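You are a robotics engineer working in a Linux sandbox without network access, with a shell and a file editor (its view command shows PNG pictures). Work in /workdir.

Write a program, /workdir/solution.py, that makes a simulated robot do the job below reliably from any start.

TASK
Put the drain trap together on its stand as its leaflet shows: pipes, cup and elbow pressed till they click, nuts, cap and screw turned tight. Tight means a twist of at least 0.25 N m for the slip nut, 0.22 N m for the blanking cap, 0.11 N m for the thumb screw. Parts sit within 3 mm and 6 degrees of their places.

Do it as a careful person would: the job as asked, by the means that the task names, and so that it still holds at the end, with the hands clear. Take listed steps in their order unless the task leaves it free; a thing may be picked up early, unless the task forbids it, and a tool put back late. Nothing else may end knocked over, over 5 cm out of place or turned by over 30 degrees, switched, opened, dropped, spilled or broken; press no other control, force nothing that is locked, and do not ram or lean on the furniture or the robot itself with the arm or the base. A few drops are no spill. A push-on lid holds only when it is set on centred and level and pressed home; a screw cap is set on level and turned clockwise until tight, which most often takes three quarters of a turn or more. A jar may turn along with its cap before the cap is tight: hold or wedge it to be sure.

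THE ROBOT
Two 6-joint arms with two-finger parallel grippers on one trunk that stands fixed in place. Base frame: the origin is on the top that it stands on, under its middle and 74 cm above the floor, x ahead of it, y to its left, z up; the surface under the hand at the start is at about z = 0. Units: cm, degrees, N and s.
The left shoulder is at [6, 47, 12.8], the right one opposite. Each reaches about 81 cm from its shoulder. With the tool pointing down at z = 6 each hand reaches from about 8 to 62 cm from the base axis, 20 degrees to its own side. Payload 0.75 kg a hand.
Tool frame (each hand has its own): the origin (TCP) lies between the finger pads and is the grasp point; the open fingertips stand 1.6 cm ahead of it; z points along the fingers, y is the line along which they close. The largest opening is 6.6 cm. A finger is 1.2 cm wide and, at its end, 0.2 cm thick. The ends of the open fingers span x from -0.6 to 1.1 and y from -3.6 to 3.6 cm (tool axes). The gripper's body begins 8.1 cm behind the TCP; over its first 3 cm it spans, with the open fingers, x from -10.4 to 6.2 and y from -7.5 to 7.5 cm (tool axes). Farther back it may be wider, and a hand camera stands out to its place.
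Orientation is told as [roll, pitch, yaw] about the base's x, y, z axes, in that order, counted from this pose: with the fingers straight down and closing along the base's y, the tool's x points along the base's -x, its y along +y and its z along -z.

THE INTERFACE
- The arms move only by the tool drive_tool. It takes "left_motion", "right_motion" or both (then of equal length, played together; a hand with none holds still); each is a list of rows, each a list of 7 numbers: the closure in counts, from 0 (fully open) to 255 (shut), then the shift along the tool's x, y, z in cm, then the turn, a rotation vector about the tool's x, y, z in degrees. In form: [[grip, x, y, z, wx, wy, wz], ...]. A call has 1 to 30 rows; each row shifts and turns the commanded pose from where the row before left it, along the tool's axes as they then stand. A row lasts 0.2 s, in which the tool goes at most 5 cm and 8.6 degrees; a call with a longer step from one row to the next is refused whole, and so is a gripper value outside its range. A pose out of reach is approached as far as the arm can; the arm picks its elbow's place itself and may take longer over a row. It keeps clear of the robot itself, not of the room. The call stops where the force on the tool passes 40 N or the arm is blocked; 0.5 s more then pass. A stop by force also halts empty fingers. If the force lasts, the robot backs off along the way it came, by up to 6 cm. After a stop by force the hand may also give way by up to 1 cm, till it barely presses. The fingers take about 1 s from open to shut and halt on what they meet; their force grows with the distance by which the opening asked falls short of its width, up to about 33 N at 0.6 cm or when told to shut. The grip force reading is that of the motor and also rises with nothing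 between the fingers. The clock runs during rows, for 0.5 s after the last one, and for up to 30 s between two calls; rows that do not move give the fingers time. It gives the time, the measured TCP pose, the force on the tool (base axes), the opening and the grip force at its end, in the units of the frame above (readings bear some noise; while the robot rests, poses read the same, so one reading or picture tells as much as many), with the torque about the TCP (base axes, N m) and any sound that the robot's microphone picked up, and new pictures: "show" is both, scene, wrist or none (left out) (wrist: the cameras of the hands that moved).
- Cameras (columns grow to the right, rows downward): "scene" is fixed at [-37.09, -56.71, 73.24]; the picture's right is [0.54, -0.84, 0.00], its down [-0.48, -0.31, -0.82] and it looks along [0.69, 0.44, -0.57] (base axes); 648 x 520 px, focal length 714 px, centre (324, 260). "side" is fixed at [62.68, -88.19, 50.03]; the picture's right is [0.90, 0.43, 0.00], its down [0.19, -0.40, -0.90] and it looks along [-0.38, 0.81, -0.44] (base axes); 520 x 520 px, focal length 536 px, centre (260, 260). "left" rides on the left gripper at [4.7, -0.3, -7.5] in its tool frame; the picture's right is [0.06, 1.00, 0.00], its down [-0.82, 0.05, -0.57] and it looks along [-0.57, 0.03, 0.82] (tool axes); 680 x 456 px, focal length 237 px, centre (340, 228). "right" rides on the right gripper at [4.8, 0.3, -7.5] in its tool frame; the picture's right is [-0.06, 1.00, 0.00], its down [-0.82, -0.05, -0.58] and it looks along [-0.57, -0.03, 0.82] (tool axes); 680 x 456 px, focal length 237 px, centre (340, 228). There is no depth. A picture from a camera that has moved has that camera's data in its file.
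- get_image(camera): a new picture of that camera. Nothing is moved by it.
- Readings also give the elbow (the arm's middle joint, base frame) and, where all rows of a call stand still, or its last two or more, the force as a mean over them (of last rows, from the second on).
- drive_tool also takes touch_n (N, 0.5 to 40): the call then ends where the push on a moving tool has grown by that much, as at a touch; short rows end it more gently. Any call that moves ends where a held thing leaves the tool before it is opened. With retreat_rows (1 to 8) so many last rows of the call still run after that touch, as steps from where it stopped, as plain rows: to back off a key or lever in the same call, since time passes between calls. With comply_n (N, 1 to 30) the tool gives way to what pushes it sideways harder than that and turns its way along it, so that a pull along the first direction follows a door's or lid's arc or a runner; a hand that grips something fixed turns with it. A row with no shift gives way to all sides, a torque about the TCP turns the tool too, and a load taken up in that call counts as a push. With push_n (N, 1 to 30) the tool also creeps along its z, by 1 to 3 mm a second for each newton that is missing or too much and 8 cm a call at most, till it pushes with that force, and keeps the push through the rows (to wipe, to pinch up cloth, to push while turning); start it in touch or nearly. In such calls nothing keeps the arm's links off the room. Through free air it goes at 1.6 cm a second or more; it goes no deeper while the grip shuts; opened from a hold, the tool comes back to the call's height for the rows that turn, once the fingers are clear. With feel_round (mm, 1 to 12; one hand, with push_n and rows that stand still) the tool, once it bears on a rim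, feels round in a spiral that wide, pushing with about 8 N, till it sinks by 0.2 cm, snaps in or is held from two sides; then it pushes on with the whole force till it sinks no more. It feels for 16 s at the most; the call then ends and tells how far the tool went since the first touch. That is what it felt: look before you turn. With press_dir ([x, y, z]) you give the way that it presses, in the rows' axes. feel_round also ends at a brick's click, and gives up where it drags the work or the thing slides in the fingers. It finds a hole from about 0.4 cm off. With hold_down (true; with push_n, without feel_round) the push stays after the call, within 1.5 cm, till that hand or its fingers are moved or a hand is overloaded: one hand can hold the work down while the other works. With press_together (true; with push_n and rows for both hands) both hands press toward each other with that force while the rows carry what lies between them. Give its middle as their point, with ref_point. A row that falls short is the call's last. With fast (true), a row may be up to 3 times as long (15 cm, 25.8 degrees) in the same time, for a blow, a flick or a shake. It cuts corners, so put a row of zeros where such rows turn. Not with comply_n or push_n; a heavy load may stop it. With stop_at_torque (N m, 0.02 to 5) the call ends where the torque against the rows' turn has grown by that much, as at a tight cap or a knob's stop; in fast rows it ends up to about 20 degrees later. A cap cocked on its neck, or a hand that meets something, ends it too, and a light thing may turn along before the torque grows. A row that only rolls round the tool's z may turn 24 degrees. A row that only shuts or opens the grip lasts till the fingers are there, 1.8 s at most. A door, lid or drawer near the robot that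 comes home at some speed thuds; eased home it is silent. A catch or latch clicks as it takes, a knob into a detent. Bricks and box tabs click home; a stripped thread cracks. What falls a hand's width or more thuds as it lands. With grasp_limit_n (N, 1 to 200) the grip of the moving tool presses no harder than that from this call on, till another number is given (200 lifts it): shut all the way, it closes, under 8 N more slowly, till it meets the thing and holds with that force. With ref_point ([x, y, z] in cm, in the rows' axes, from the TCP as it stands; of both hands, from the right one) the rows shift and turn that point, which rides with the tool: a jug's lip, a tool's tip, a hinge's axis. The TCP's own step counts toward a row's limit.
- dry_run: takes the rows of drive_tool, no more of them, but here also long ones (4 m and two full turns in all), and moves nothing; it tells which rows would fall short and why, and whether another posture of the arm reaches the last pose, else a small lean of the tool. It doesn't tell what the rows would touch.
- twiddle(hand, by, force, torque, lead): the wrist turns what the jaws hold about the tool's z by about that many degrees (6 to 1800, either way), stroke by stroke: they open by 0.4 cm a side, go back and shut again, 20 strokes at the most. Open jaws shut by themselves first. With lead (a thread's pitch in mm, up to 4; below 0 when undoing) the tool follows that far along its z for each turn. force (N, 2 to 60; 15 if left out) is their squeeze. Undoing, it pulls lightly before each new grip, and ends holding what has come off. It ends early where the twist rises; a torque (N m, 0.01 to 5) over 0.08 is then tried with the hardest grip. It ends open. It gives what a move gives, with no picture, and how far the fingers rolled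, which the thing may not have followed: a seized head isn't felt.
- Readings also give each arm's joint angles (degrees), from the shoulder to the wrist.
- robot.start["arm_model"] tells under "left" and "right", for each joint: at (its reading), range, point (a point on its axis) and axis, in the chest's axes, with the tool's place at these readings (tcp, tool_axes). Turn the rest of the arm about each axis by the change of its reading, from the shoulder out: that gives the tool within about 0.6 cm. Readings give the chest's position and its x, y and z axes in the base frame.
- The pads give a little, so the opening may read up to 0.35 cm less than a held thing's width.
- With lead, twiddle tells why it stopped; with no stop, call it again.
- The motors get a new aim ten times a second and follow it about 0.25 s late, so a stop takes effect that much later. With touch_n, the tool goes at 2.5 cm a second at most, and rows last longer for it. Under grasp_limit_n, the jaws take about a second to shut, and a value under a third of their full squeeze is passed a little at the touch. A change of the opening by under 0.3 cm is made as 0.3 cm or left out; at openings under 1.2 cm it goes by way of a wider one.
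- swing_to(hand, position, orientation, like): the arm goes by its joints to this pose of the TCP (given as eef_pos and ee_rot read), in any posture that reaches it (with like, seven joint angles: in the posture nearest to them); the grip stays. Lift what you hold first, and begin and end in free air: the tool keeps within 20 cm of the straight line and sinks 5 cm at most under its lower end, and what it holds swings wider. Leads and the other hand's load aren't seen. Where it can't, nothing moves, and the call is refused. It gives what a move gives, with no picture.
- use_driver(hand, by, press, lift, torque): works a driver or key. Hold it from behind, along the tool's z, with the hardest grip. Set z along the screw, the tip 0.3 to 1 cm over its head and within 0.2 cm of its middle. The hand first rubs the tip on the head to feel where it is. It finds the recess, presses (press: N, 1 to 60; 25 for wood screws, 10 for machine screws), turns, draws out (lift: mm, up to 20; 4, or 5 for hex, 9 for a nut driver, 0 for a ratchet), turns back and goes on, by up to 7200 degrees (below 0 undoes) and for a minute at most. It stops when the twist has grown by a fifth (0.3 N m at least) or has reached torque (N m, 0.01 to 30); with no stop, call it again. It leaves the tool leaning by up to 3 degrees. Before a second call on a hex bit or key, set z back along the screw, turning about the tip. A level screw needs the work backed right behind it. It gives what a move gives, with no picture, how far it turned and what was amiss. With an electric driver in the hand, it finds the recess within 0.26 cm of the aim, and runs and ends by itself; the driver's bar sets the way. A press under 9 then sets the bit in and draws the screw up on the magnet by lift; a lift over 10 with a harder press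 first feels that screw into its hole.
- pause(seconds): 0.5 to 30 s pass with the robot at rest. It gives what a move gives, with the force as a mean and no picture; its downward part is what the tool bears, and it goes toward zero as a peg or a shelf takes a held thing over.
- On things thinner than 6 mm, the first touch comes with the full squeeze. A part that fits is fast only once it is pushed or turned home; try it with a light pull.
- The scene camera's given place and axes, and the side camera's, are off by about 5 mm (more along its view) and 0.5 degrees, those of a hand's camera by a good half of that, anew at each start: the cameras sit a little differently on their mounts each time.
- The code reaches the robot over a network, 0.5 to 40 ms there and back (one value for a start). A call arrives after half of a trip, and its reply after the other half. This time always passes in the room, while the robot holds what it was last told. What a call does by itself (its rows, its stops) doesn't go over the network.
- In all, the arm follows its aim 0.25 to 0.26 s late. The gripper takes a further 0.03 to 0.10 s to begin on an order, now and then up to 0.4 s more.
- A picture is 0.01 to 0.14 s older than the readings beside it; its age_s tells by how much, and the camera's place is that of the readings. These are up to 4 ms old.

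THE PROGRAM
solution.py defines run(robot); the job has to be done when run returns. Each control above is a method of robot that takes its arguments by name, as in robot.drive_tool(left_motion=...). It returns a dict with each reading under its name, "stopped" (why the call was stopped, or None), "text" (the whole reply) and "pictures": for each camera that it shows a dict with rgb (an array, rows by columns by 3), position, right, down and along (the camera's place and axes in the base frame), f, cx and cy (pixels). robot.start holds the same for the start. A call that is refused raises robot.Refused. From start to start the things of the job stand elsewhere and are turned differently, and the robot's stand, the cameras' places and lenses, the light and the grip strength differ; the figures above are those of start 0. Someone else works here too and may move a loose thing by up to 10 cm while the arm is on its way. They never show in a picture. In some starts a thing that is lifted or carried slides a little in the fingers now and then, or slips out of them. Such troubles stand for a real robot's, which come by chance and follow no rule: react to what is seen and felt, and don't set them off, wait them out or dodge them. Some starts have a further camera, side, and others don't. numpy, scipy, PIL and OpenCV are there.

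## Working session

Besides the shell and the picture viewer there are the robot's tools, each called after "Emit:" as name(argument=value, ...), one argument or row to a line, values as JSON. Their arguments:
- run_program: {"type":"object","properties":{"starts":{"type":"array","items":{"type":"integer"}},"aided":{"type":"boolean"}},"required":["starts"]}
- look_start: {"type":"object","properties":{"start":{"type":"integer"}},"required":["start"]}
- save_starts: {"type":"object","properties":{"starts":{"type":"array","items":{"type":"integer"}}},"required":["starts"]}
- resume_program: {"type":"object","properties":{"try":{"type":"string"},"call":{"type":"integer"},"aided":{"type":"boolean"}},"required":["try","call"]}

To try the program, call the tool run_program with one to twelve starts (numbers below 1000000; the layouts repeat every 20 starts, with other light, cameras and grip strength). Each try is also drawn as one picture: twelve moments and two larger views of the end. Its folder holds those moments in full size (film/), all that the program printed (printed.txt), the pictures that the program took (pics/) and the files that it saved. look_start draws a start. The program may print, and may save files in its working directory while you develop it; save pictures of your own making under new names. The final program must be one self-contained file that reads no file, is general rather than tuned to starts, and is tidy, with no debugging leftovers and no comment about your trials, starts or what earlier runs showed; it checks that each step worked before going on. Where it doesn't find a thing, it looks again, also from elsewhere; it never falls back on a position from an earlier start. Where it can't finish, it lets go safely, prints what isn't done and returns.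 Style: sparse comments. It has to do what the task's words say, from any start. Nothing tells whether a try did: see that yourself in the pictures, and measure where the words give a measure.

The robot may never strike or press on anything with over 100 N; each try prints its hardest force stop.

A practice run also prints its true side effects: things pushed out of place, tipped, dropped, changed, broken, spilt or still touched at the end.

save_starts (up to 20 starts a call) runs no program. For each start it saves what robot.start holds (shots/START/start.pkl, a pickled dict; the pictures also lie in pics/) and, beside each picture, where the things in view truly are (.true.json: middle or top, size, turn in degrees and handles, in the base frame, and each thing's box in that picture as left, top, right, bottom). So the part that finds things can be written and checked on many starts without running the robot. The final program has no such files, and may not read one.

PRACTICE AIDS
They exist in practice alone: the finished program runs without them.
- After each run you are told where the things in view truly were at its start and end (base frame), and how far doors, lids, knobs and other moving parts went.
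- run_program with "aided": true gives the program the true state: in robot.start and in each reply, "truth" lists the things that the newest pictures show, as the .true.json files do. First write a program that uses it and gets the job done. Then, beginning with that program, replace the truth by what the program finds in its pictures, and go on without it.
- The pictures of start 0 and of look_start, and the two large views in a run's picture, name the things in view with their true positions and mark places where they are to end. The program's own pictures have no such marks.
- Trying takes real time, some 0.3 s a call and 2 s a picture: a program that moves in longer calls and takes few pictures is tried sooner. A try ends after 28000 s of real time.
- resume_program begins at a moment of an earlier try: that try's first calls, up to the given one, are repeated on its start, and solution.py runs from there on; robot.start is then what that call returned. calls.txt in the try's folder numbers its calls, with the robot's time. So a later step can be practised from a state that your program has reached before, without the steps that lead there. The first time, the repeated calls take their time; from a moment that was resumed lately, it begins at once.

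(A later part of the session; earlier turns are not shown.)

```bash
cd /workdir; sed -n 620,1040p /tmp/final_check.py
```

```text
    x, y = P[..., 0], P[..., 1]
    z = np.where((np.abs(x - 5) < 13) & (np.abs(y) < 34), BOARD_TOP, 0)
    return np.maximum(np.where((np.abs(x) < 5) & (np.abs(y) < 12), 1.88, z), (x - 25.1) * 2)


class Part:
    """A part of the trap, with its frame at its middle and z up as it is fitted. Heights given here count from its foot.

    A hold is (height, width, depth of that spot in the fingers). The part is brought to its seat from the height
    lift above it, would catch on a rim at the height rim, and is let go at the height start."""

    def __init__(self, name, colour, kind, outline, holds, seat, lift, start=0.0, torque=0.0, squeeze=200):
        self.name, self.colour, self.kind, self.lift, self.start = name, colour, kind, lift, start
        self.torque, self.squeeze = torque, squeeze
        self.half = max(p[1] for p in outline) / 2
        self.radius = max(p[0] for p in outline)
        self.size = math.hypot(self.radius, self.half)
        self.shapes = [Lathe(outline, pose((0, 0, -self.half)))]
        self.skin = self.shapes[0].skin(0.9)
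        self.seat = pose(np.add(seat, (0, 0, self.half)))
        self.spins = np.arange(24) * 15 * DEG
        self.holds = [(pose((0, 0, height - self.half)), width, depth) for height, width, depth in holds]
        self.tilts, self.lean, self.sink = np.r_[-7, 7, np.arange(-165, 181, 15)] * DEG, 32 * DEG, 0.0
        self.T = self.in_hand = self.host = self.top = self.rim = None
        self.placed = self.done = self.slender = False
        self.tried = []

    def finished(self):
        return self.done if self.kind in ("push", "thread") else self.placed

    def solids(self, T=None):
        return place(self.shapes, self.T if T is None else T)


def ring(inner, outer, thick):
    return [(inner, 0, 0.3), (outer, 0, 0.5), (outer, thick), (inner, thick)]


def pipe(length):
    return [(1.12, 0), (1.47, 0, 0.5), (1.6, 0.15, 0.5), (1.6, length - 1.2), (1.34, length - 1.2, 0.5), (1.34, length), (1.12, length)]


def make_seal(mouth, length):
    """A seal is too soft to be held across; it is pinched by its wall."""
    seal = Part("pipe seal", "blue", "ring", ring(1.66, 2.05, 0.6), [], mouth, length - 1.2, length - 1.85)
    seal.holds = [(pose((0, y, 0.25)), 0.38, 1.56) for y in (-1.85, 1.85)]
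    seal.tilts, seal.sink = np.array([-21, -14, -7, 0, 7, 14, 21]) * DEG, 0.45
    return seal


def make_gasket():
    gasket = Part("waste gasket", "black", "ring", ring(2.06, 2.87, 0.4), [], INLET + 9 * EZ, 1.5, 0.3, squeeze=12)
    gasket.holds = [(pose((0, y, 0.35)), 0.8, 1.56) for y in (-2.45, 2.45)]
    gasket.tilts, gasket.sink = np.arange(-12, 13, 6) * DEG, 0.55
    return gasket


def make_elbow():
    outline = [(0, 1.2), (1.4, 1.2, 0), (1.4, 0), (1.76, 0), (1.76, 2.05, 0.4), (1.76, 3.9, 0.5), (1.05, 4.6, 0.7), (0, 4.6)]
    elbow = Part("outlet elbow", "grey", "push", outline, [(3.0, 3.52, 0.6)], OUTLET + 3 * EZ, 2.2)
    spout = pose((0, 0, 2.9 - elbow.half), align(EZ, EX))
    elbow.shapes.append(Lathe([(0, 1, 0), (1.5, 1, 0), (1.5, 3.22), (1.25, 3.22), (1.25, 1.9, 0), (0, 1.9)], spout))
    elbow.skin = np.vstack([shape.skin(0.9) for shape in elbow.shapes])
    spots = [(elbow.holds[0][0], 3.52, 0.6, 180), (pose((0, 0, 0.7 - elbow.half)), 3.52, 0.6, 30), (spout @ pose((0, 0, 2.7)), 3.0, 0.6, 30),
             (pose((0, 0, 0.45 - elbow.half)), 3.52, 0.95, 30), (spout @ pose((0, 0, 2.9)), 3.0, 0.95, 30)]
    elbow.holds = [(F @ pose(R=turns(2, a * DEG)), width, depth) for F, width, depth, step in spots for a in range(0, 360, step)]
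    elbow.seat[:3, :3], elbow.spins = turns(2, -math.pi / 2), np.zeros(1)
    return elbow


def make_parts():
    nut = [(2.23, 0), (2.6, 0), (2.6, 1.97), (1.64, 1.97), (1.64, 1.7, 0.3), (2.23, 1.7, 0)]
    cap = [(0, 1.4), (1.42, 1.4, 0), (1.42, 0), (1.78, 0), (1.78, 1.75, 0.7), (1.65, 1.88, 0.5), (0, 1.88)]
    cup = [(0.34, 1.3, 0), (1.38, 1.3, 0), (1.38, 0), (1.79, 0), (1.79, 2.17, 0.3), (2.69, 2.17), (2.69, 4.0), (1.97, 4.0, 0.3), (2.0, 4.24, 0.5),
           (1.83, 4.24), (1.83, 2.7, 0.5), (0.34, 2.7)]
    flange = [(0.41, 0, 0.3), (1.655, 0), (1.655, 1.3, 0.3), (2.825, 1.3, 0.5), (2.825, 1.6), (1.505, 1.6), (1.505, 0.35, 0.3), (0.41, 0.35)]
    dome = [(0, 3.3), (1.14, 3.3, 0), (1.14, 0), (1.45, 0, 0.4), (1.45, 1.38), (1.45, 3.15, 0.4), (1.45, 3.58), (1.26, 3.8), (0, 3.8)]
    screw = [(0, 0), (0.28, 0), (0.28, 1.08, 0.3), (0.6, 1.08), (0.6, 2.5, 0.3), (0.85, 2.5), (0.85, 4.1), (0, 4.1)]
    stacks = ((INLET, 8.2), (OUTLET, 6.2))
    parts = [Part("branch washer", "red", "ring", ring(0.73, 1.27, 0.4), [(0.2, 2.54, 1.1), (0.2, 2.54, 1.42)], BRANCH, 1.5, squeeze=5),
             Part("long pipe", "white", "push", pipe(8.2), [(z, 3.2, 0.6) for z in (6.0, 4.6, 3.0, 1.4)] + [(z, 3.2, 1.15) for z in (5.6, 1.6)], INLET - 2 * EZ, 3.0),
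             Part("short pipe", "grey", "push", pipe(6.2), [(z, 3.2, 0.6) for z in (4.0, 2.7, 1.2)] + [(z, 3.2, 1.15) for z in (3.9, 1.2)], OUTLET - 2 * EZ, 3.0),
             Part("blanking cap", "black", "thread", cap, [(1.05, 3.5, 0.8), (1.3, 3.5, 1.1)], BRANCH - EZ, 2.6, 0.95, 0.22),
             *[make_seal(mouth, length) for mouth, length in stacks],
             *[Part("slip nut", "white", "thread", nut, [(1.1, 5.1, 0.8), (1.3, 5.1, 1.1)], mouth - 1.1 * EZ, length + 0.1, length - 4.5, 0.25) for mouth, length in stacks],
             Part("waste cup", "white", "push", cup, [(3.1, 5.34, 0.7), (1.0, 3.6, 0.7)], INLET + 5 * EZ, 2.2),
             make_elbow(),
             make_gasket(),
             Part("waste flange", "metal", "lay", flange, [(1.45, 5.7, 1.1), (0.5, 3.36, 0.9)], INLET + 8.1 * EZ, 2.5, 0.4),
             Part("thumb screw", "brass", "thread", screw, [(3.4, 1.74, 0.9), (3.4, 1.74, 1.2), (1.8, 1.2, 1.25)], INLET + 7.35 * EZ, 2.1, 0.6, 0.11),
             Part("strainer dome", "metal", "lay", dome, [(2.8, 2.9, 0.7), (1.2, 2.9, 0.7), (2.6, 2.9, 1.15)], INLET + 8.4 * EZ, 4.0, 0.2)]
    for k, host in ((4, 1), (5, 2), (6, 1), (7, 2), (8, 1), (9, 2), (10, 8), (11, 8), (12, 11), (13, 11)):
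        parts[k].host = parts[host]
    for k, top in ((1, 7.0), (2, 5.0), (8, 2.7), (9, 4.6), (11, 0.35), (12, 4.1), (13, 3.8)):
        parts[k].top = (top, 3.7, True) if k < 3 else (top, 0.5, False)
    for k, rim in ((1, 2.0), (2, 2.0), (8, 1.2), (9, 1.2), (10, None), (11, 1.15), (12, 1.05), (13, 1.3)):
        parts[k].rim, parts[k].lean = rim, (7 if k == 12 else 17) * DEG
    parts[1].slender = parts[2].slender = parts[12].slender = True
    for part in parts:
        grid = np.random.default_rng(0).uniform(-part.size, part.size, (20000, 3))
        part.balance = grid[clearance(part.solids(np.eye(4)), grid[:, None]) < 0].mean(0) * ((1, 0, 1) if len(part.spins) == 1 else EZ)
    return parts


# ---------------------------------------------------------------- one arm

FRICTION = np.array([0.16, 1.09, 0.41, 0.14, 0.22, 0.22]) * DEG
SAG = np.array([0, 0.028, 0.0134, 0.036, 0.0187, 0]) * DEG      # for each cm of the hand's lever
STIFFNESS = np.array([4300, 26500, 22700, 1000, 3700, 1000])    # N cm / rad
WANDER = np.r_[np.ones(3) * 0.05, np.ones(3) * 0.12 * DEG]
OPEN, REACH = 6.6, 59.35


def read_pose(reply, hand):
    roll, pitch, yaw = np.array(reply[hand + "_ee_rot"]) * DEG
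    return pose(reply[hand + "_eef_pos"], turns(2, yaw) @ turns(1, pitch) @ turns(0, roll) @ DOWN)


def counts(gap):
    return float(np.clip(255 * (1 - gap / OPEN), 0, 255))


class Ears:
    """Counts the push fits that have snapped home and not popped open again, and notes when something has fallen."""

    def __init__(self):
        self.latched, self.most, self.alarm = 0, 0, False

    def hear(self, reply):
        for sound in re.findall("snap|pop|thud|crack", " ".join(re.findall(r"heard: (.*)", reply["text"]))):
            self.latched += (sound == "snap") - (sound == "pop")
            self.most = max(self.most, self.latched)
            self.alarm |= sound in ("thud", "crack")
        return reply


class Arm:
    """Drives one arm in the stand's frame, and learns from its camera how its readings are off."""

    def __init__(self, robot, name, ears):
        self.robot, self.name, self.ears, self.side = robot, name, ears, 1 if name == "left" else -1
        start = robot.start
        self.shoulder = np.round(np.add(start["chest position"], start["arm_model"][name]["point"][1]), 1)
        self.take(start)
        self.reset_aim()
        self.grip, self.opening, self.held, self.width = counts(self.gap), OPEN, None, 0.0
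        self.given_mount = inv(self.read) @ View(start["pictures"][name]).T
        self.mount, self.mount_spread = self.given_mount, spread(0.25, 0.25)
        # joint zeros, the shoulder's place, and a lasting and a passing error of the tool
        self.state = np.r_[np.zeros(6), self.shoulder, np.zeros(12)]
        self.doubt = np.diag(np.r_[np.array([1.2, 1, 1, 2.5, 2.5, 2.5]) * DEG, 1.4, 1.4, 0.3, 0.1, 0.1, 0.1, np.ones(3) * 0.3 * DEG, WANDER] ** 2)
        self.seen_at, self.wood = self.read, None

    def take(self, reply):
        self.read = read_pose(reply, self.name)
        self.q = solve(self.shoulder, self.read)
        self.gap, self.angles = reply[self.name + "_finger_gap"], list(reply[self.name + "_joint angles"])
        self.force = np.array(reply.get(self.name + "_mean force", reply[self.name + "_wrist_force"]))
        self.twist = float(-self.read[:3, 2] @ reply[self.name + "_torque"])

    def hold(self, part, in_hand):
        self.held, self.width, part.in_hand = part, self.gap, in_hand

    @property
    def joints(self):
        return self.q + self.state[:6]

    @property
    def tool(self):
        return self.forward(self.joints)

    def tip(self):
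        d = self.state[9:15] + self.state[15:]
        return pose(d[:3], rot(d[3:]))

    def forward(self, joints):
        return chain(self.state[6:9], joints)[0] @ self.tip()

    def inverse(self, T):
        return solve(self.state[6:9], T @ inv(self.tip()))

    def room(self, joints):
        """How far the joints are from their limits; below zero they are out of reach."""
        q = joints - self.state[:6]
        return np.minimum(q - LIMITS[:, 0], LIMITS[:, 1] - q).min(-1)

    def within_reach(self, T):
        wrist = apply(T, (0, 0, -WRIST)) - self.state[6:9]
        return shifted(T, wrist * (min(1, REACH / norm(wrist)) - 1))

    def leaned(self, T, point=(0, 0, 1)):
        """The pose T, leaning about a point of the tool as far as it takes to be within reach."""
        centre = apply(T, point)
        axis = unit(cross(apply(T, (0, 0, -WRIST)) - centre, self.state[6:9] - centre))
        for lean in np.arange(0, 30, 0.5) * DEG:
            L = twist(np.r_[0, 0, 0, axis * lean], centre) @ T
            if norm(apply(L, (0, 0, -WRIST)) - self.state[6:9]) < REACH:
                break
        return L

    def learn_mount(self, picture):
        view = View(picture, self.mount)
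        view.gap = self.gap
        fit = search([view], finger_edges, np.eye(4), self.mount_spread)
        if fit.score > 0.45:
            self.mount, self.mount_spread = inv(fit.T) @ self.mount, fit.C + spread(0.02, 0.03)

    def look(self, landmarks, blockers, picture=None):
        """A picture whose camera pose is fitted to the landmarks; view.sure is the quality of that fit."""
        picture = picture or self.ears.hear(self.robot.get_image(camera=self.name))["pictures"][self.name]
        self.read = View(picture).T @ inv(self.given_mount)
        self.q = solve(self.shoulder, self.read)
        way, turn = apart(self.read, self.seen_at)
        self.seen_at, keep = self.read, math.exp(-way / 10 - turn / 0.5)
        fade = np.r_[np.ones(15), np.ones(6) * keep]
        fade_in = np.r_[np.ones(6) * 0.03 * DEG, np.zeros(9), WANDER] ** 2 * (1.1 - keep * keep)
        self.state, self.doubt = self.state * fade, self.doubt * np.outer(fade, fade) + np.diag(fade_in)
        tool = self.tool
        view, centre = hand_view(picture, self.mount, tool, self.gap), pose(tool[:3, 3])
        axes = np.kron(np.eye(2), tool[:3, :3])
        F = np.hstack([jacobian(self.state[6:9], self.joints), np.eye(6)[:, :3], axes, axes])
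        C = F @ self.doubt @ F.T
        rough = np.trace(C[3:, 3:]) > (1.2 * DEG) ** 2

        def edges_of(_, T):
            return view.edges(place_all(landmarks, T @ inv(centre)), place_all(blockers, T @ inv(centre)) + near, 4.0)

        near = place(self.held.shapes, tool @ self.held.in_hand) if self.held else []
        fit = search([view], edges_of, centre, C + spread(0.05, 0.2), 8000 if rough else 600, 6 if rough else 2)
        view.picture, view.sure = picture, fit.score if fit.count > 25 else 0.0
        if view.sure > (0.42 if rough else 0.3):
            before = np.linalg.inv(C + spread(0.05, 0.2))
            d = untwist(inv(fit.T @ inv(centre)), tool[:3, 3])
            gained = np.linalg.inv(fit.C) - before
            mix = self.doubt @ F.T @ np.linalg.inv(np.eye(6) + gained @ C)
            self.state = self.state + mix @ np.linalg.solve(fit.C, d)
            self.doubt = self.doubt - mix @ gained @ F @ self.doubt
            for _ in range(2):
                rest = untwist(twist(F @ mix @ np.linalg.solve(fit.C, d), tool[:3, 3]) @ tool @ inv(self.tool), tool[:3, 3])
                self.state = self.state + self.doubt @ F.T @ np.linalg.solve(F @ self.doubt @ F.T, rest)
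            view.T = self.tool @ self.mount
        return view

    def loosen(self, times=1):
        """Allows for the stand's having been pushed or turned a little."""
        B = np.zeros((len(self.state), 3))
        B[6, 0] = B[7, 1] = 0.12
        B[[0, 6, 7], 2] = np.array([1, -self.state[7], self.state[6]]) * 0.3 * DEG
        self.doubt = self.doubt + times ** 2 * B @ B.T

    def send(self, rows, **options):
        for i in range(0, len(rows), 30):
            reply = self.robot.drive_tool(**{self.name + "_motion": np.array(rows[i:i + 30], float).tolist()}, **options)
            self.take(self.ears.hear(reply))
            lost = self.held and ("left the tool" in reply["text"] or self.gap < 0.4 * self.width)
            short = any(float(way) > 0.7 or float(turn) > 2.5 for way, turn in re.findall(r"short by ([\d.]+) cm and ([\d.]+) deg", reply["text"]))
            if lost or short or reply["stopped"] or "push_n" in options:
                self.reset_aim()
                break
        if lost:
            part, self.held = self.held, None
            part.T = part.T if part.placed else None
            raise Trouble("the %s has slipped out of the fingers" % part.name)
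        if short:
            self.fix_aim()
            raise Trouble("the %s arm falls short of its aim" % self.name)
        return reply

    def reset_aim(self):
        self.aim, self.slack, self.adrift = self.q.copy(), np.zeros(6), True

    def poise(self, q, push=0):
        """The aim that holds the joints at q against the arm's weight, and pushes down with that force."""
        load = push * levers(self.shoulder, q + self.state[:6], (0.25, 0, 1.3))
        return q + self.slack + SAG * levers(self.shoulder, q, -8 * EZ) - load / STIFFNESS

    def fix_aim(self):
        """After a stop the commanded pose is known only roughly; a swing to it makes it exact again."""
        if self.adrift:
            self.slack = np.zeros(6)
            aim = self.poise(self.q)
            T = chain(self.shoulder, aim)[0]
            R = T[:3, :3] @ DOWN
            angles = math.atan2(R[2, 1], R[2, 2]), -math.asin(R[2, 0]), math.atan2(R[1, 0], R[0, 0])
            try:
                reply = self.robot.swing_to(hand=self.name, position=T[:3, 3].tolist(), orientation=[a / DEG for a in angles], like=self.angles)
            except self.robot.Refused:
                return
            self.take(self.ears.hear(reply))
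            self.aim, self.adrift = self.q.copy() if reply["stopped"] else aim, bool(reply["stopped"])

    def rows(self, aims):
        rows = []
        poses = chain(self.shoulder, np.vstack([self.aim, aims]))[0]
        for A, B in zip(poses, poses[1:]):
            step = inv(A) @ B
            d = np.r_[step[:3, 3], rotvec(step[:3, :3]) / DEG]
            n = int(max(norm(d[:3]) / 4.9, norm(d[3:]) / 8.5)) + 1
            rows += [[self.grip, *(rot(-i / n * d[3:] * DEG) @ d[:3] / n), *(d[3:] / n)] for i in range(n)]
        self.aim = aims[-1]
        return rows

    def follow(self, path, rest=0, touching=False, **options):
        """Drives through joint angles, a row each, leading every joint by its friction."""
        path = np.asarray(path) - self.state[:6]
        lead, aims, was = self.aim - self.poise(self.q), [], self.q
        for step, aim in zip(np.diff(path, axis=0, prepend=[was]), self.poise(path)):
            lead = np.clip(lead + step * FRICTION / (0.06 * DEG), -FRICTION, FRICTION)
            aims.append(aim + lead)
        reply = self.send(self.rows(np.array(aims)) + [[self.grip] + [0] * 6] * rest, **options)
        if touching or reply["stopped"]:
            return reply
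        lag = self.aim - self.poise(self.q)
        moved = ((self.q - was) * lead > 0) & (np.abs(self.q - was) > 0.15 * DEG) & (np.abs(lead) > 0.9 * FRICTION)
        amiss = lag - np.where(moved, lead, np.clip(lag, -FRICTION, FRICTION))
        most = (2 if self.adrift else 0.7) * DEG
        self.slack = np.clip(self.slack + np.where(np.abs(amiss) > FRICTION, 0.7, 0.4) * amiss, -most, most)
        return reply

    def line(self, T, step=1.5):
        """Joint angles along the straight way to T, eased in and out."""
        now = self.tool
        way, turn = apart(now, T)
        n = int(max(way / step, turn / (5 * DEG))) + 2
        d = untwist(T @ inv(now), now[:3, 3])
        return self.inverse(np.array([twist(d * s, now[:3, 3]) @ now for s in eased(n)]))

    def glide(self, T, step=1.5, **options):
        path = self.line(T, step)
        if self.room(path).min() < -4 * DEG:
            raise Trouble("out of reach")
        return self.follow(path, **options)

    def settle(self, T, within=0.1, point=(0, 0, 0), scale=(1, 1, 1), tries=4):
        """Glides till a point of the tool is near its place."""
        for _ in range(tries):
            off = norm((apply(T, point) - apply(self.tool, point)) * scale)
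            if off < within and apart(T, self.tool)[1] < 1.2 * DEG:
                break
            self.glide(T, rest=1)
        return norm((apply(T, point) - apply(self.tool, point)) * scale)

    def roll(self, degrees, step, **options):
        count = max(math.ceil(abs(degrees) / step), 1)
        self.aim = self.aim + [0, 0, 0, 0, 0, degrees * DEG]
        return self.send([[self.grip, 0, 0, 0, 0, 0, degrees / count]] * count + [[self.grip] + [0] * 6] * 2, **options)

    def bear(self, T, push, **options):
        """Keeps the pose T and pushes down by the joints that carry the force, so that the hand does not tilt."""
        aim = self.poise(self.inverse(T) - self.state[:6], push)
        return self.send(self.rows(np.linspace(self.aim, aim, int(np.abs(aim - self.aim).max() / (0.6 * DEG)) + 2)[1:]), **options)

    def jump(self, T):
        self.send(self.rows(self.poise(self.inverse(T) - self.state[:6])[None]))

    def relax(self):
        self.bear(self.tool, 0)

    def feel_round(self, force):
        self.send([[self.grip] + [0] * 6] * 12, push_n=force, press_dir=(-self.tool[2, :3]).tolist(), feel_round=3)
        self.fix_aim()

    def fingers(self, gap, limit=200):
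        self.grip = counts(gap)
        return self.send([[self.grip] + [0] * 6] * 2, grasp_limit_n=limit)


def eased(n):
    s = np.arange(1, n + 1) / n
    return s - 0.7 * np.sin(2 * math.pi * s) / (2 * math.pi)


# ---------------------------------------------------------------- both arms in the room

LINK = [Lathe([(0, -4), (r, -3), (r, n + 3), (0, n + 4)]) for r, n in ((3.8, 30.6), (3.6, 30.0))]


class Cell:
    """The arms, the parts and what is known of their places."""

    def __init__(self, robot):
        self.robot, self.parts = robot, make_parts()
        self.ears, self.landmarks, self.host = Ears(), LANDMARKS, None
        self.arms = [Arm(robot, hand, self.ears) for hand in HANDS]
        self.rng = np.random.default_rng(1)
        self.fixed = LANDMARKS + SCREENS + ROOM

    def other(self, arm):
        return self.arms[arm is self.arms[0]]

    def find_stand(self):
        pegged = [solid for name, T in PEGGED for solid in next(part for part in self.parts if part.name == name).solids(T)]
        pictures = self.robot.start["pictures"]
        for attempt in range(4):
            views = [View(pictures[name]) for name in (("scene",), ("scene", "side"), HANDS, ("scene",))[attempt] if name in pictures]
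            wide = 1 + attempt // 2
            fit = max((search(views, lambda view, T: view.edges(place_all(LANDMARKS + pegged, T), (), 6.0),
                              pose((31 + x, y, 0), turns(2, yaw * DEG)), spread((2.5, 2.5, 0.4), (0.4, 0.4, 2)), 2500, 1)
                       for x in range(-9 * wide, 9 * wide + 1, 6) for y in range(-12 * wide, 12 * wide + 1, 6)
                       for yaw in ((0,) if attempt < 3 else (-12, -6, 6, 12))), key=lambda fit: fit.score)
            if fit.score > 0.45:
                break
            pictures = {name: self.robot.get_image(camera=name)["pictures"][name] for name in pictures}
        else:
            raise Trouble("the trap's stand is not in view")
        yaw = math.atan2(fit.T[1, 0], fit.T[0, 0])
        base = inv(pose(fit.T[:3, 3] * [1, 1, 0], turns(2, yaw)))
        feet = [rod(arm.shoulder * [1, 1, 0], arm.shoulder * [1, 1, 0.2], 11) for arm in self.arms]
        self.fixed = self.fixed + place([rod((0, 0, 0), (0, 0, 12), 7), rod((0, 0, 6), (-22, 0, 60), 4)] + feet, base)
        for arm in self.arms:
            arm.state[0], arm.state[6:9] = -yaw, apply(base, arm.shoulder)
            arm.learn_mount(pictures[arm.name])
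            self.look(arm, pictures[arm.name])

    def arm_solids(self, arm, joints=None, gap=None):
        joints = arm.joints if joints is None else joints
        _, elbow, wrist, _ = chain(arm.state[6:9], joints)
        tool = arm.forward(joints)
        links = [(link, pose(a, align(EZ, b - a))) for link, a, b in zip(LINK, (arm.state[6:9], elbow), (elbow, wrist))]
        return links + hand_solids(tool, gap or arm.gap) + (arm.held.solids(tool @ arm.held.in_hand) if arm.held else [])
```

```bash
cd /workdir; sed -n 1040,1480p /tmp/final_check.py
```

```text
    def part_solids(self, but=()):
        held = [arm.held for arm in self.arms]
        return [solid for part in self.parts if part.T is not None and part not in but and part not in held for solid in part.solids()]

    def trap_solids(self):
        return SCREENS + MOUTH_SOLIDS + self.part_solids([part for part in self.parts if not part.placed])

    def obstacles(self, arm=None, but=()):
        return self.fixed + self.part_solids(but) + (self.arm_solids(self.other(arm)) if arm else [])

    def free(self, arm, joints, solids, gap=None, loaded=True):
        """The clearance of the arm, and of what it holds, for each set of joint angles."""
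        centres, radii = hand_balls(max(arm.gap, OPEN * (1 - arm.grip / 255)) if gap is None else gap)
        if arm.held and loaded:
            skin = apply(arm.held.in_hand, arm.held.skin)
            centres, radii = np.vstack([centres, skin]), np.r_[radii, np.full(len(skin), 0.1)]
        T, elbow, wrist, _ = chain(arm.state[6:9], joints)
        s = np.linspace(0.17, 1, 6)[:, None]
        links = np.concatenate([wrist[:, None] + s * (elbow - wrist)[:, None], elbow[:, None] + s[:3] * (arm.state[6:9] - elbow)[:, None]], 1)
        return clearance(solids, np.concatenate([spread_over(T @ arm.tip(), centres), links], 1), np.r_[radii, np.full(9, 5.0)])

    def look(self, arm, picture=None):
        known = [part for part in self.parts if part.done or (part.placed and part is self.host)]
        others = self.arm_solids(self.other(arm))
        scene = self.landmarks + [solid for part in known for solid in part.solids()], SCREENS + self.part_solids(known) + others
        view = arm.look(*scene, picture)
        if 0 < view.sure < (0.47 if self.landmarks is STAND else 0.35):
            before = arm.state, arm.doubt
            arm.loosen(6)
            again = arm.look(*scene, view.picture)
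            if again.sure > max(view.sure + 0.09, 0.42):
                view = again
            else:
                arm.state, arm.doubt = before
        view.arm, view.hidden_by, view.wood = arm, others, arm.wood
        return view

    def route(self, arm, goal, solids, lane=1):
        """Joint angles to go by, so that the arm gets to the goal clear of everything; at the ends it may be narrow for a lane's length."""
        start, margin = arm.joints, 1.5
        ends = [(arm.forward(j), min(margin, float(self.free(arm, j[None], solids)[0]) - 0.1 - 0.05 * lane)) for j in (start, goal)]

        def passable(a, b):
            joints = np.linspace(a, b, int(np.abs((b - a) * [55, 55, 50, 25, 25, 12]).sum() / 2.0) + 3)
            T = arm.forward(joints)
            need = margin
            for end, least in ends:
                way = np.linalg.norm(T[:, :3, 3] - end[:3, 3], axis=1) + 5 * np.linalg.norm(T[:, :3, :3] - end[:3, :3], axis=(1, 2))
                need = np.minimum(need, least + 0.2 * np.maximum(way - lane, 0))
            return all((self.free(arm, joints[k], solids) >= need[k]).all() for k in (slice(2, None, 5), slice(None)) if len(joints[k]))

        if passable(start, goal):
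            return [goal]
        before, after = [(start, [])], [(goal, [goal])]
        for k in range(70):
            for tree, rival in ((before, after), (after, before)):
                if k < 5:
                    node, way = tree[0] if k < 2 else tree[-1]
                    via = arm.inverse(arm.within_reach(shifted(arm.forward(tree[0][0]), (4, 9, 15, 22, 30)[k] * EZ)))
                else:
                    node, way = tree[self.rng.integers(len(tree))]
                    via = node + self.rng.uniform(0, 0.7, 6) * (rival[-1][0] - node) + self.rng.normal(size=6) * [0.15, 0.15, 0.2, 0.3, 0.3, 0.4]
                if arm.room(via) < 0 or via[4] < 0.2 or not passable(node, via):
                    continue
                way = way + [via] if tree is before else [via] + way
                tree.append((via, way))
                for far, rest in sorted(rival, key=lambda entry: norm(entry[0] - via))[:6]:
                    if passable(via, far):
                        path = [start] + (way + rest if tree is before else rest + way)
                        for i in range(len(path) - 2, 0, -1):
                            if passable(path[i - 1], path[i + 1]):
                                del path[i]
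                        return path[1:]
        if lane == 1:
            return self.route(arm, goal, solids, 6)
        raise Trouble("no free way for the %s arm" % arm.name)

    def travel(self, arm, T, but=(), more=()):
        arm.fix_aim()
        goal, arm.slack = arm.inverse(T), 0.5 * arm.slack
        if arm.room(goal) < -3 * DEG:
            raise Trouble("out of reach")
        path, was = [], arm.joints
        for via in self.route(arm, goal, self.obstacles(arm, but) + list(more)):
            poses = arm.forward(np.linspace(was, via, 9))
            way, turn = np.sum([apart(A, B) for A, B in zip(poses, poses[1:])], 0)
            path += list(was + eased(int(max(way / 2.8, turn / (5.5 * DEG))) + 2)[:, None] * (via - was))
            was = via
        reply = arm.follow(path, rest=1)
        if reply["stopped"]:
            raise Trouble("the %s arm was stopped on its way: %s" % (arm.name, reply["stopped"]))

    def sight(self, point, distance, ahead=(12, 42), unlike=(), more=(), arms=None):
        """A picture of a point from about that distance, by the empty hand that gets the best view of it."""
        count, best = 900, (np.inf,)
        solids, screens = self.obstacles() + list(more), LANDMARKS + SCREENS + self.part_solids([p for p in self.parts if not p.done])
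        for arm in arms or [arm for arm in self.arms if not arm.held]:
            a, b, tilt, forward = (self.rng.uniform(*span, count) * DEG for span in ((-180, 180), (-180, 180), (0, 40), ahead))
            tools = np.tile(np.eye(4), (count, 1, 1))
            tools[:, :3, :3] = R = turns(2, a) @ turns(1, tilt) @ turns(2, b) @ DOWN
            rays = R[:, :, 2] * np.cos(forward)[:, None] - R[:, :, 0] * np.sin(forward)[:, None]
            far = distance * (1 + self.rng.uniform(0, 1, count) ** 2)
            tools[:, :3, 3] = point - far[:, None] * rays - R @ arm.mount[:3, 3]
            joints = arm.inverse(tools)
            room = np.minimum(arm.room(joints), joints[:, 4] - 0.3)
            cost = (3 * np.log(far / distance) + 3 * (np.arccos(-rays[:, 2]) - 0.5) ** 2 + np.exp(-np.maximum(room, 0) / (8 * DEG))
                    + 0.35 * np.linalg.norm((joints - arm.joints) * [2, 2, 2, 1, 1, 0.6], axis=1))
            for view in unlike:
                cost += np.exp((rays @ unit(point - view.eye) - 1) / 0.1)
            cost[(room < 2 * DEG) | (tools[:, 2, 3] < 6)] = np.inf
            spots = point + np.array([(0, 0, 0), (2, 2, 0), (2, -2, 0), (-2, 2, 0), (-2, -2, 0)]) * distance / 15
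            for k in np.argsort(cost):
                if cost[k] < best[0] and self.free(arm, joints[k:k + 1], solids, OPEN)[0] > 1.7:
                    eye = point - far[k] * rays[k]
                    value = cost[k] + 0.7 * (cast(screens, eye, spots - eye) < 0.8).sum()
                    if value < best[0]:
                        best = value, arm, tools[k]
        if len(best) == 1:
            raise Trouble("no hand gets a view")
        _, arm, T = best
        self.park(self.other(arm), more)
        arm.grip = 0
        self.travel(arm, T, more=more)
        return self.look(arm)

    def park(self, arm, more=()):
        T = pose(arm.state[6:9] + [25, -arm.side * 9, 13], turns(2, -arm.side * 0.5) @ DOWN)
        if apart(arm.tool, T)[0] > 3:
            self.travel(arm, T, more=more)


# ---------------------------------------------------------------- finding loose parts

GRID = np.stack(np.meshgrid(np.arange(-26, 27, 0.4), np.arange(-56, 58, 0.4), indexing="ij"), -1)
WOOD = (BOARD, TABLE, HOLDER)
BRIGHTNESS = {"white": (-0.3, 9), "grey": (-0.7, 0.05), "black": (-9, -0.6), "metal": (-0.7, 9)}
VIVID = ("brass", "red", "blue")
SURVEYS = ([(4, 8), (17, 8), (17, 22), (4, 22), (4, 36), (17, 36)], [(-10, 8), (-17, 12), (-10, 22), (-6, 38), (10, 44), (22, 29), (10, 15)],
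           [(-4, 4), (4, 4), (0, 12)])
BY_PLATE = np.array([(x, y, 2.2) for x in (-6.6, -3.4, 0, 3.4, 6.6) for y in np.arange(-13.5, 14, 3) if x or abs(y) > 10 or y == 4.5])


def family(part):
    return part.colour if part.colour in VIVID else "plain"


def tints(rgb, wood=(1, 0, 0)):
    """Warmth, greenness and brightness of colours, against those of the wooden board."""
    r, g, b = np.moveaxis(np.log(rgb + 6.0), -1, 0)
    return (r - b) / wood[0], g - (r + b) / 2 - wood[1], (r + g + b) / 3 - wood[2]


def likeness(view, uv, colour):
    warm, green, _ = tints(view.look_up(view.rgb, uv), view.wood)
    if colour == "brass":
        return np.clip((warm - 1.25) / 0.4, 0, 1) * np.clip(green / 0.08, 0, 1)
    if colour == "red":
        return np.clip(-green / 0.1 - 2, 0, 1)
    if colour == "blue":
        return np.clip(-2 * warm - 0.6, 0, 1)
    return np.clip((0.75 - warm) / 0.3, 0, 1) * np.clip(2 * warm + 2, 0, 1)


def shows(view, P, solids):
    """Which of the points the picture shows, past the fingers and these solids."""
    uv, depth = view.project(P)
    seen = (view.look_up(view.free, uv) > 0) & (depth > 3)
    seen[seen] = cast(solids + view.hidden_by, view.eye, P[seen] - view.eye) > 1
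    return seen


def best_views(views, point, solids):
    """The pictures that show a place whole, the nearest first."""
    P = point + np.array([(3 * math.cos(a), 3 * math.sin(a), 0.5) for a in range(6)] + [(0, 0, 0.5), (0, 0, 2.5)])
    ranked = [(norm(view.eye - point) * (1 + 2.5 * (1 - shows(view, P, solids).mean())), k) for k, view in enumerate(views) if shows(view, P[6:7], solids)[0]]
    return [views[k] for _, k in sorted(ranked)]


def spots(views, colour, solids, keen):
    """Places where the pictures agree on something of that colour; the keener, the less it takes."""
    found, radius = [], 0.4 * np.hypot(*np.mgrid[-8:9, -8:9])
    rim, hole = np.abs(radius - 2.45) < 0.45, radius < 1.6
    for height, least in ((0.3, 0.08), (1.0, 0.08)) if colour in VIVID else ((0.4, 0.2), (1.5, 0.2), (3.7, 0.22)):
        P = np.dstack([GRID, ground(GRID) + height]).reshape(-1, 3)
        votes, weights = np.zeros(len(P)), np.full(len(P), 0.15)
        for view in views:
            far = np.linalg.norm(P - view.eye, axis=1)
            k = np.flatnonzero((far < 60) & (P[:, 0] > (-22 if keen else -12)))
            k = k[shows(view, P[k], solids)]
            if keen < 2 or colour not in VIVID:
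                k = k[np.isinf(cast([s for s in solids if s[0] not in (BOARD, TABLE, LEAFLETS)], view.eye, P[k] - view.eye))]
                k = k[view.on_level(view.project(P[k])[0], 0)[:, 0] < 26]
            weights[k] += (20 / np.maximum(far[k], 20)) ** 2
            votes[k] += (20 / np.maximum(far[k], 20)) ** 2 * likeness(view, view.project(P[k])[0], colour)
        share = ((votes / weights) ** 2).reshape(GRID.shape[:2])
        blobs = cv2.GaussianBlur(share, (0, 0), 4.2 if height < 3 else 3)
        rings = 0.7 * cv2.filter2D(share, -1, rim / rim.sum() - hole / hole.sum())
        for strength in (blobs, rings) if height == 0.4 else (blobs,):
            peaks = (strength == cv2.dilate(strength, np.ones((9, 9)))) & (strength > least * (1 - 0.25 * keen))
            found += list(zip(strength[peaks], P[peaks.ravel()]))
    kept = []
    for _, P in sorted(found, key=lambda spot: -spot[0]):
        if all(norm((P - other)[:2]) > 1.5 for other in kept):
            kept.append(P)
    return kept


def postures(part):
    """The ways in which a part may be turned where it lies."""
    tilts = {"long pipe": (0, 78, 90, 102, 180), "short pipe": (0, 75, 90, 105, 180), "thumb screw": (72, 90, 108, 180),
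             "waste cup": (0, 16, 32, 52, 70, 88, 106, 124, 164, 180), "outlet elbow": (74, 90, 106),
             "strainer dome": (0, 16, 74, 90, 106, 180)}.get(part.name, (0, 15, 30) if part.half < 0.4 else (0, 16, 32, 48, 90, 164, 180))
    rolls = [(tilt, roll) for tilt in tilts for roll in ((-90, 90) if len(part.spins) == 1 else (0,))]
    if len(part.spins) == 1:
        rolls += [(90, roll) for roll in (-110, -70, 70, 110, 180)] + [(0.1, 0), (50, 0)]
    found = []
    for tilt, roll in rolls:
        count = 24 if len(part.spins) == 1 else max(1, round(24 * math.sin(tilt * DEG)))
        found += list(turns(2, np.arange(count) * 2 * math.pi / count) @ turns(1, tilt * DEG) @ turns(2, roll * DEG))
    return found


def resting(part, R, xy):
    """The height of a part's middle when it rests, turned by R, at each place xy."""
    skin = part.skin @ R.T
    skin = skin[skin[:, 2] < skin[:, 2].min() + 2.2]
    return (ground(np.asarray(xy)[..., None, :] + skin[:, :2]) - skin[:, 2]).max(-1)


def upright_spin(part, T):
    """The same pose, spun about the part's axis so that its y is level."""
    if len(part.spins) == 1 or abs(T[2, 2]) > 0.9995:
        return T
    return T @ pose(R=turns(2, math.atan2(T[2, 1], T[2, 0])))


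def wobble(part, T):
    """How far a pose is from one in which the part could rest."""
    xy, centre = np.array([(0, 0), (0.35, 0), (-0.35, 0), (0, 0.35), (0, -0.35)]), apply(T, part.balance)
    rises = []
    for lean in [np.zeros(3)] + [np.array([math.cos(a), math.sin(a), 0]) * 11 * DEG for a in np.arange(8) * math.pi / 4]:
        L = twist(np.r_[0, 0, 0, lean], centre) @ T
        rises.append(resting(part, L[:3, :3], L[:2, 3] + xy) - L[2, 3])
    return float((np.maximum(rises[0] - np.min(rises, 0) - 0.02, 0) * 6 + np.maximum(np.abs(rises[0]) - 0.3, 0)).min())


def oddness(part, T):
    """What speaks against a pose before any picture is seen."""
    return 4 * min(wobble(part, T), 1) + 3 * (T[2, 2] < -0.7 and part.kind != "push") + 9 * (T[2, 3] > part.size + 2)


def slots(T, view):
    """The evidence of the band of slots round the dome."""
    out = turns(2, np.arange(48) * math.pi / 24)[:, :, 0] @ T[:3, :3].T
    X = apply(T, (0, 0, 0.4)) + 1.45 * out
    X = X[((view.eye - X) * out).sum(1) > 0.1 * norm(view.eye - X[0])]
    if len(X) < 6:
        return 0.0
    uv, n, _ = view.lines(X, np.tile(T[:3, 2], (len(X), 1)), X[0])
    return 14 * (view.peaks(uv, n, 3)[1][:, 0].mean() - 0.35)


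def evidence(part, fit, view, scene):
    """How much of a picture's edges and colours the part explains in this pose."""
    T = fit.T
    (u, v), depth = view.project(T[:3, 3])
    scale = view.f * norm(T[:3, 3] - view.eye) / max(depth, 2) ** 2
    steps = np.arange(-part.size - 0.8, part.size + 0.8, 0.2) * scale
    uv = np.stack(np.meshgrid(u + steps, v + steps), -1)
    rays = view.rays(uv).reshape(-1, 3)
    near = cast(part.solids(T), view.eye, rays).reshape(uv.shape[:2])
    others = cast([solid for solid in scene if solid[0] not in WOOD] + view.hidden_by, view.eye, rays).reshape(near.shape)
    clear = (view.look_up(view.free, uv) > 0) & (others >= near - 0.5)
    inside, body = np.isfinite(near) & clear, np.isfinite(near).astype(np.uint8)
    rim = (cv2.dilate(body, np.ones((7, 7))) > cv2.dilate(body, np.ones((3, 3)))) & clear
    if inside.sum() < 8:
        return 0.0
    low, high = BRIGHTNESS.get(part.colour, (-9, 9))
    bright = np.median(tints(view.look_up(view.rgb, uv[inside]), view.wood)[2])
    like = np.minimum(likeness(view, uv, part.colour) + 0.3 * (part.colour == "metal") * inside, 1)
    filled = np.where(np.isinf(others) | (part.colour in VIVID), like - 0.6, np.minimum(like - 0.6, 0.1))[inside].sum()
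    area = 0.04 * (1.6 * filled - 0.6 * like[rim].sum() - 2 * inside.sum() * max(low - bright, bright - high, 0))
    chance = 0.2 + 0.15 * np.isfinite(others[inside]).mean()
    if part.name == "strainer dome":
        area += slots(T, view)
    return area * (2.5 if part.colour in VIVID else 1) + (fit.score - chance) * fit.count * 3 * max(depth, 6) / view.f


def guesses(part, view, xy):
    """Rough poses of a part near xy that suit a picture, the best first."""
    grid = np.stack(np.meshgrid(*[np.arange(-6, 7) * 0.28] * 2), -1).reshape(-1, 2) + xy
    ranked, maps = [], view.maps()
    for R in postures(part):
        places = np.c_[grid, resting(part, R, grid)]
        T = pose(places[len(places) // 2], R)
        X, tangent, w = view.edges(part.solids(T), (), 5.0)
        if len(X):
            uv, n, G = view.lines(X, tangent, T[:3, 3])
            way = np.rint(np.arctan2(n[:, 1], n[:, 0]) * 8 / math.pi).astype(int) % 8
            ij = ((uv[:, :, None] + G[:, :, :3] @ (places - T[:3, 3]).T) / 2 + 0.5).astype(int)
            value = w @ (maps[way[:, None], np.clip(ij[:, 1], 0, maps.shape[1] - 1), np.clip(ij[:, 0], 0, maps.shape[2] - 1)] - 0.15)
            ranked.append((value.max(), pose(places[np.argmax(value)], R)))
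    ranked.sort(key=lambda entry: -entry[0])
    ranked = ranked[:30] + [entry for entry in ranked[30:] if entry[1][2, 2] > 0.999]
    return [T for _, T in sorted(ranked, key=lambda entry: -entry[0] * (1 - 0.1 * oddness(part, entry[1])))]


def alike(part, A, B, times=1):
    turn = apart(A, B)[1] if len(part.spins) == 1 else angle(A[:3, 2], B[:3, 2])
    return apart(A, B)[0] < 0.25 * times and turn < 5 * DEG * times


def locate(part, views, starts, scene):
    """The pose, among those near the given ones, that the pictures bear out best; the first picture is the nearest."""
    edges_of, fits = edges_for(part.shapes, [solid for solid in scene if solid[0] not in (BOARD, TABLE, LEAFLETS)]), []
    for T in starts:
        fit = refine(views[:1], edges_of, T, spread((0.3, 0.3, 0.15), 5 if abs(T[2, 2]) < 0.999 else (1, 1, 5)), reach=4)
        if not any(alike(part, fit.T, other.T) for other in fits):
            fit.merit = evidence(part, fit, views[0], scene) - oddness(part, fit.T)
            fits.append(fit)
    fits = sorted(fits, key=lambda fit: -fit.merit)[:4]
    for fit in fits:
        if fit.merit > max(fits[0].merit - 10, 0):
            for view in views[1:]:
                fit.merit += 0.6 * evidence(part, refine([view], edges_of, fit.T, spread(0.35, 2), reach=5), view, scene)
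    return max(fits, key=lambda fit: fit.merit, default=None)


def assign(parts, table, depth=4):
    """Total merit and the fit for each part (or None), such that no two of them fill the same room."""
    merit = np.array([[fit.merit if fit else 0.0 for fit in row] + [2.0] * len(parts) for row in table])
    chosen = [(i, j) for i, j in zip(*linear_sum_assignment(-merit)) if j < len(table[i]) and table[i][j]]
    for (i, j), (k, n) in itertools.combinations(chosen, 2):
        A, B = table[i][j].T, table[k][n].T
        if apart(A, B)[0] < 1.2 or (parts[i].shapes[0].distance(apply(inv(table[i][j].T @ parts[i].shapes[0].at) @ B, parts[k].skin)) < 0).mean() > 0.15:
            options = []
            for a, b in sorted(((i, j), (k, n)), key=lambda cell: merit[cell])[:1 + (depth > 0)]:
                fewer = [[None if fit is table[a][b] else fit for fit in row] for row in table]
                options.append(assign(parts, fewer, depth - 1))
            return max(options, key=lambda option: option[0])
    fits = dict(chosen)
    return sum(merit[cell] - 2 for cell in chosen), [table[i][fits[i]] if i in fits else None for i in range(len(parts))]


class Finder(Cell):
    def prepare(self, view):
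        """Readies a picture for the search for parts, by blanking the edges that the furniture explains."""
        view.wood = view.arm.wood
        X = view.edges(place([BOARD, PLATE, LEAFLETS], np.eye(4)), SCREENS, 1.0)[0]
        view.ignored = np.rint(view.project(X)[0])
        view.lighten()
        return view

    def scenery(self):
        return self.fixed + [solid for part in self.parts if part.placed for solid in part.solids()]

    def sweep(self, places):
        """Pictures of the places from well above, and the colour of the board in them."""
        views = []
        for x, y in places:
            try:
                views.append(self.sight(np.array([x, y, 1.5]), 22, (36, 48), more=UNSEEN, arms=[self.arms[int(y < 0)]]))
                views[-1].lighten()
            except Trouble:
                continue
        board = np.stack(np.meshgrid(np.arange(6, 17), np.arange(-32, 33), [BOARD_TOP + 0.05]), -1).reshape(-1, 3)
        for arm in self.arms:
            own = [view for view in views if view.arm is arm]
            if arm.wood is None and own:
                colours = [view.look_up(view.rgb, view.project(board[shows(view, board, SCREENS + LANDMARKS)])[0]) for view in own]
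                arm.wood = np.median(tints(np.concatenate(colours)), 1)
        return [self.prepare(view) for view in views]

    def survey(self):
        """Finds all the parts that are not yet on the trap."""
        loose = [part for part in self.parts if not part.placed and all(arm.held is not part for arm in self.arms)]
        kinds, scene, views, columns, examined = {part.name: part for part in loose}, self.scenery(), [], [], []
        for part in loose:
            part.T = None
        self.landmarks, self.host, doubtful = LANDMARKS, None, loose
        for count, places in enumerate(SURVEYS):
            views += self.sweep([(x, y * arm.side) for arm in self.arms for x, y in places])
            for name, T in PEGGED:
                near = best_views(views, T[:3, 3], scene)[:2]
                if name in kinds and near:
                    columns.append({name: locate(kinds[name], near, [T], [solid for solid in scene if solid[0] not in PEGS])})
                    columns[-1][name].merit += oddness(kinds[name], columns[-1][name].T)
                    if columns[-1][name].merit > 8:
                        examined.append((family(kinds[name]), T[:3, 3], kinds[name].radius + 0.6))
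            found = []
            for colour in {family(part) for part in doubtful}:
                points = spots(views, colour, scene, count)
                found += [(colour, P) for P in points + (list(BY_PLATE) if count == 2 and colour not in VIVID else [])]
            for colour, P in sorted(found, key=lambda spot: spot[1][1]):
                if any(colour == other and norm((P - Q)[:2]) < radius for other, Q, radius in examined):
                    continue
                examined.append((colour, P, 1.2))
                try:
                    views.append(self.prepare(self.sight(P, 14, more=UNSEEN)))
                except Trouble:
                    pass
                near = best_views(views, P, scene)[:3]
                if near:
                    columns.append({name: locate(part, near, guesses(part, near[0], P[:2])[:8], scene) for name, part in kinds.items() if family(part) == colour})
                    for view in views:
                        view.lighten()
            fits = assign(loose, [[column.get(part.name) for column in columns] for part in loose])[1]
            for part, fit in zip(loose, fits):
                part.T = fit.T if fit else None
            doubtful = [part for part, fit in zip(loose, fits) if not fit or fit.merit < 5]
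            if not doubtful:
                break


# ---------------------------------------------------------------- choosing grips

HAND_OVER, RELAY = 2.0, 3.5
SPREAD_OPEN = 1.5


def rate(cell, arm, tools, width, solids, worth=None, graze=0.0):
    """What tool poses cost for nearness to the joints' limits and to obstacles."""
    joints = arm.inverse(tools)
    room = np.minimum(arm.room(joints), joints[:, 4] - 0.25)
    cost = np.full(len(tools), np.inf)
    stretch = np.maximum(np.linalg.norm(tools[:, :3, 3] - WRIST * tools[:, :3, 2] - arm.state[6:9], axis=1) - 57, 0)
    use = (room > 0) & (True if worth is None else worth)
    for w in np.unique(width[use]):
        k = np.flatnonzero(use & (width == w))
        free = cell.free(arm, joints[k], solids, min(w, OPEN), False) + graze
        cost[k] = np.where(free > 0, 0.6 * np.exp(-free / 0.25) + 0.8 * np.exp(-room[k] / (8 * DEG)) + (stretch[k] / 2.2) ** 2, np.inf)
    return cost


def crowding(cell, tools, worth):
    """What tool poses cost for bringing the hand's body near the trap."""
    cost = np.zeros(len(tools))
    if worth.any():
        free = clearance(cell.trap_solids(), spread_over(tools[worth], BODY_BALLS[:, :3]), BODY_BALLS[:, 3], 5.0)
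        cost[worth] = 4 * np.exp(-np.maximum(free, 0) / 1.5)
```

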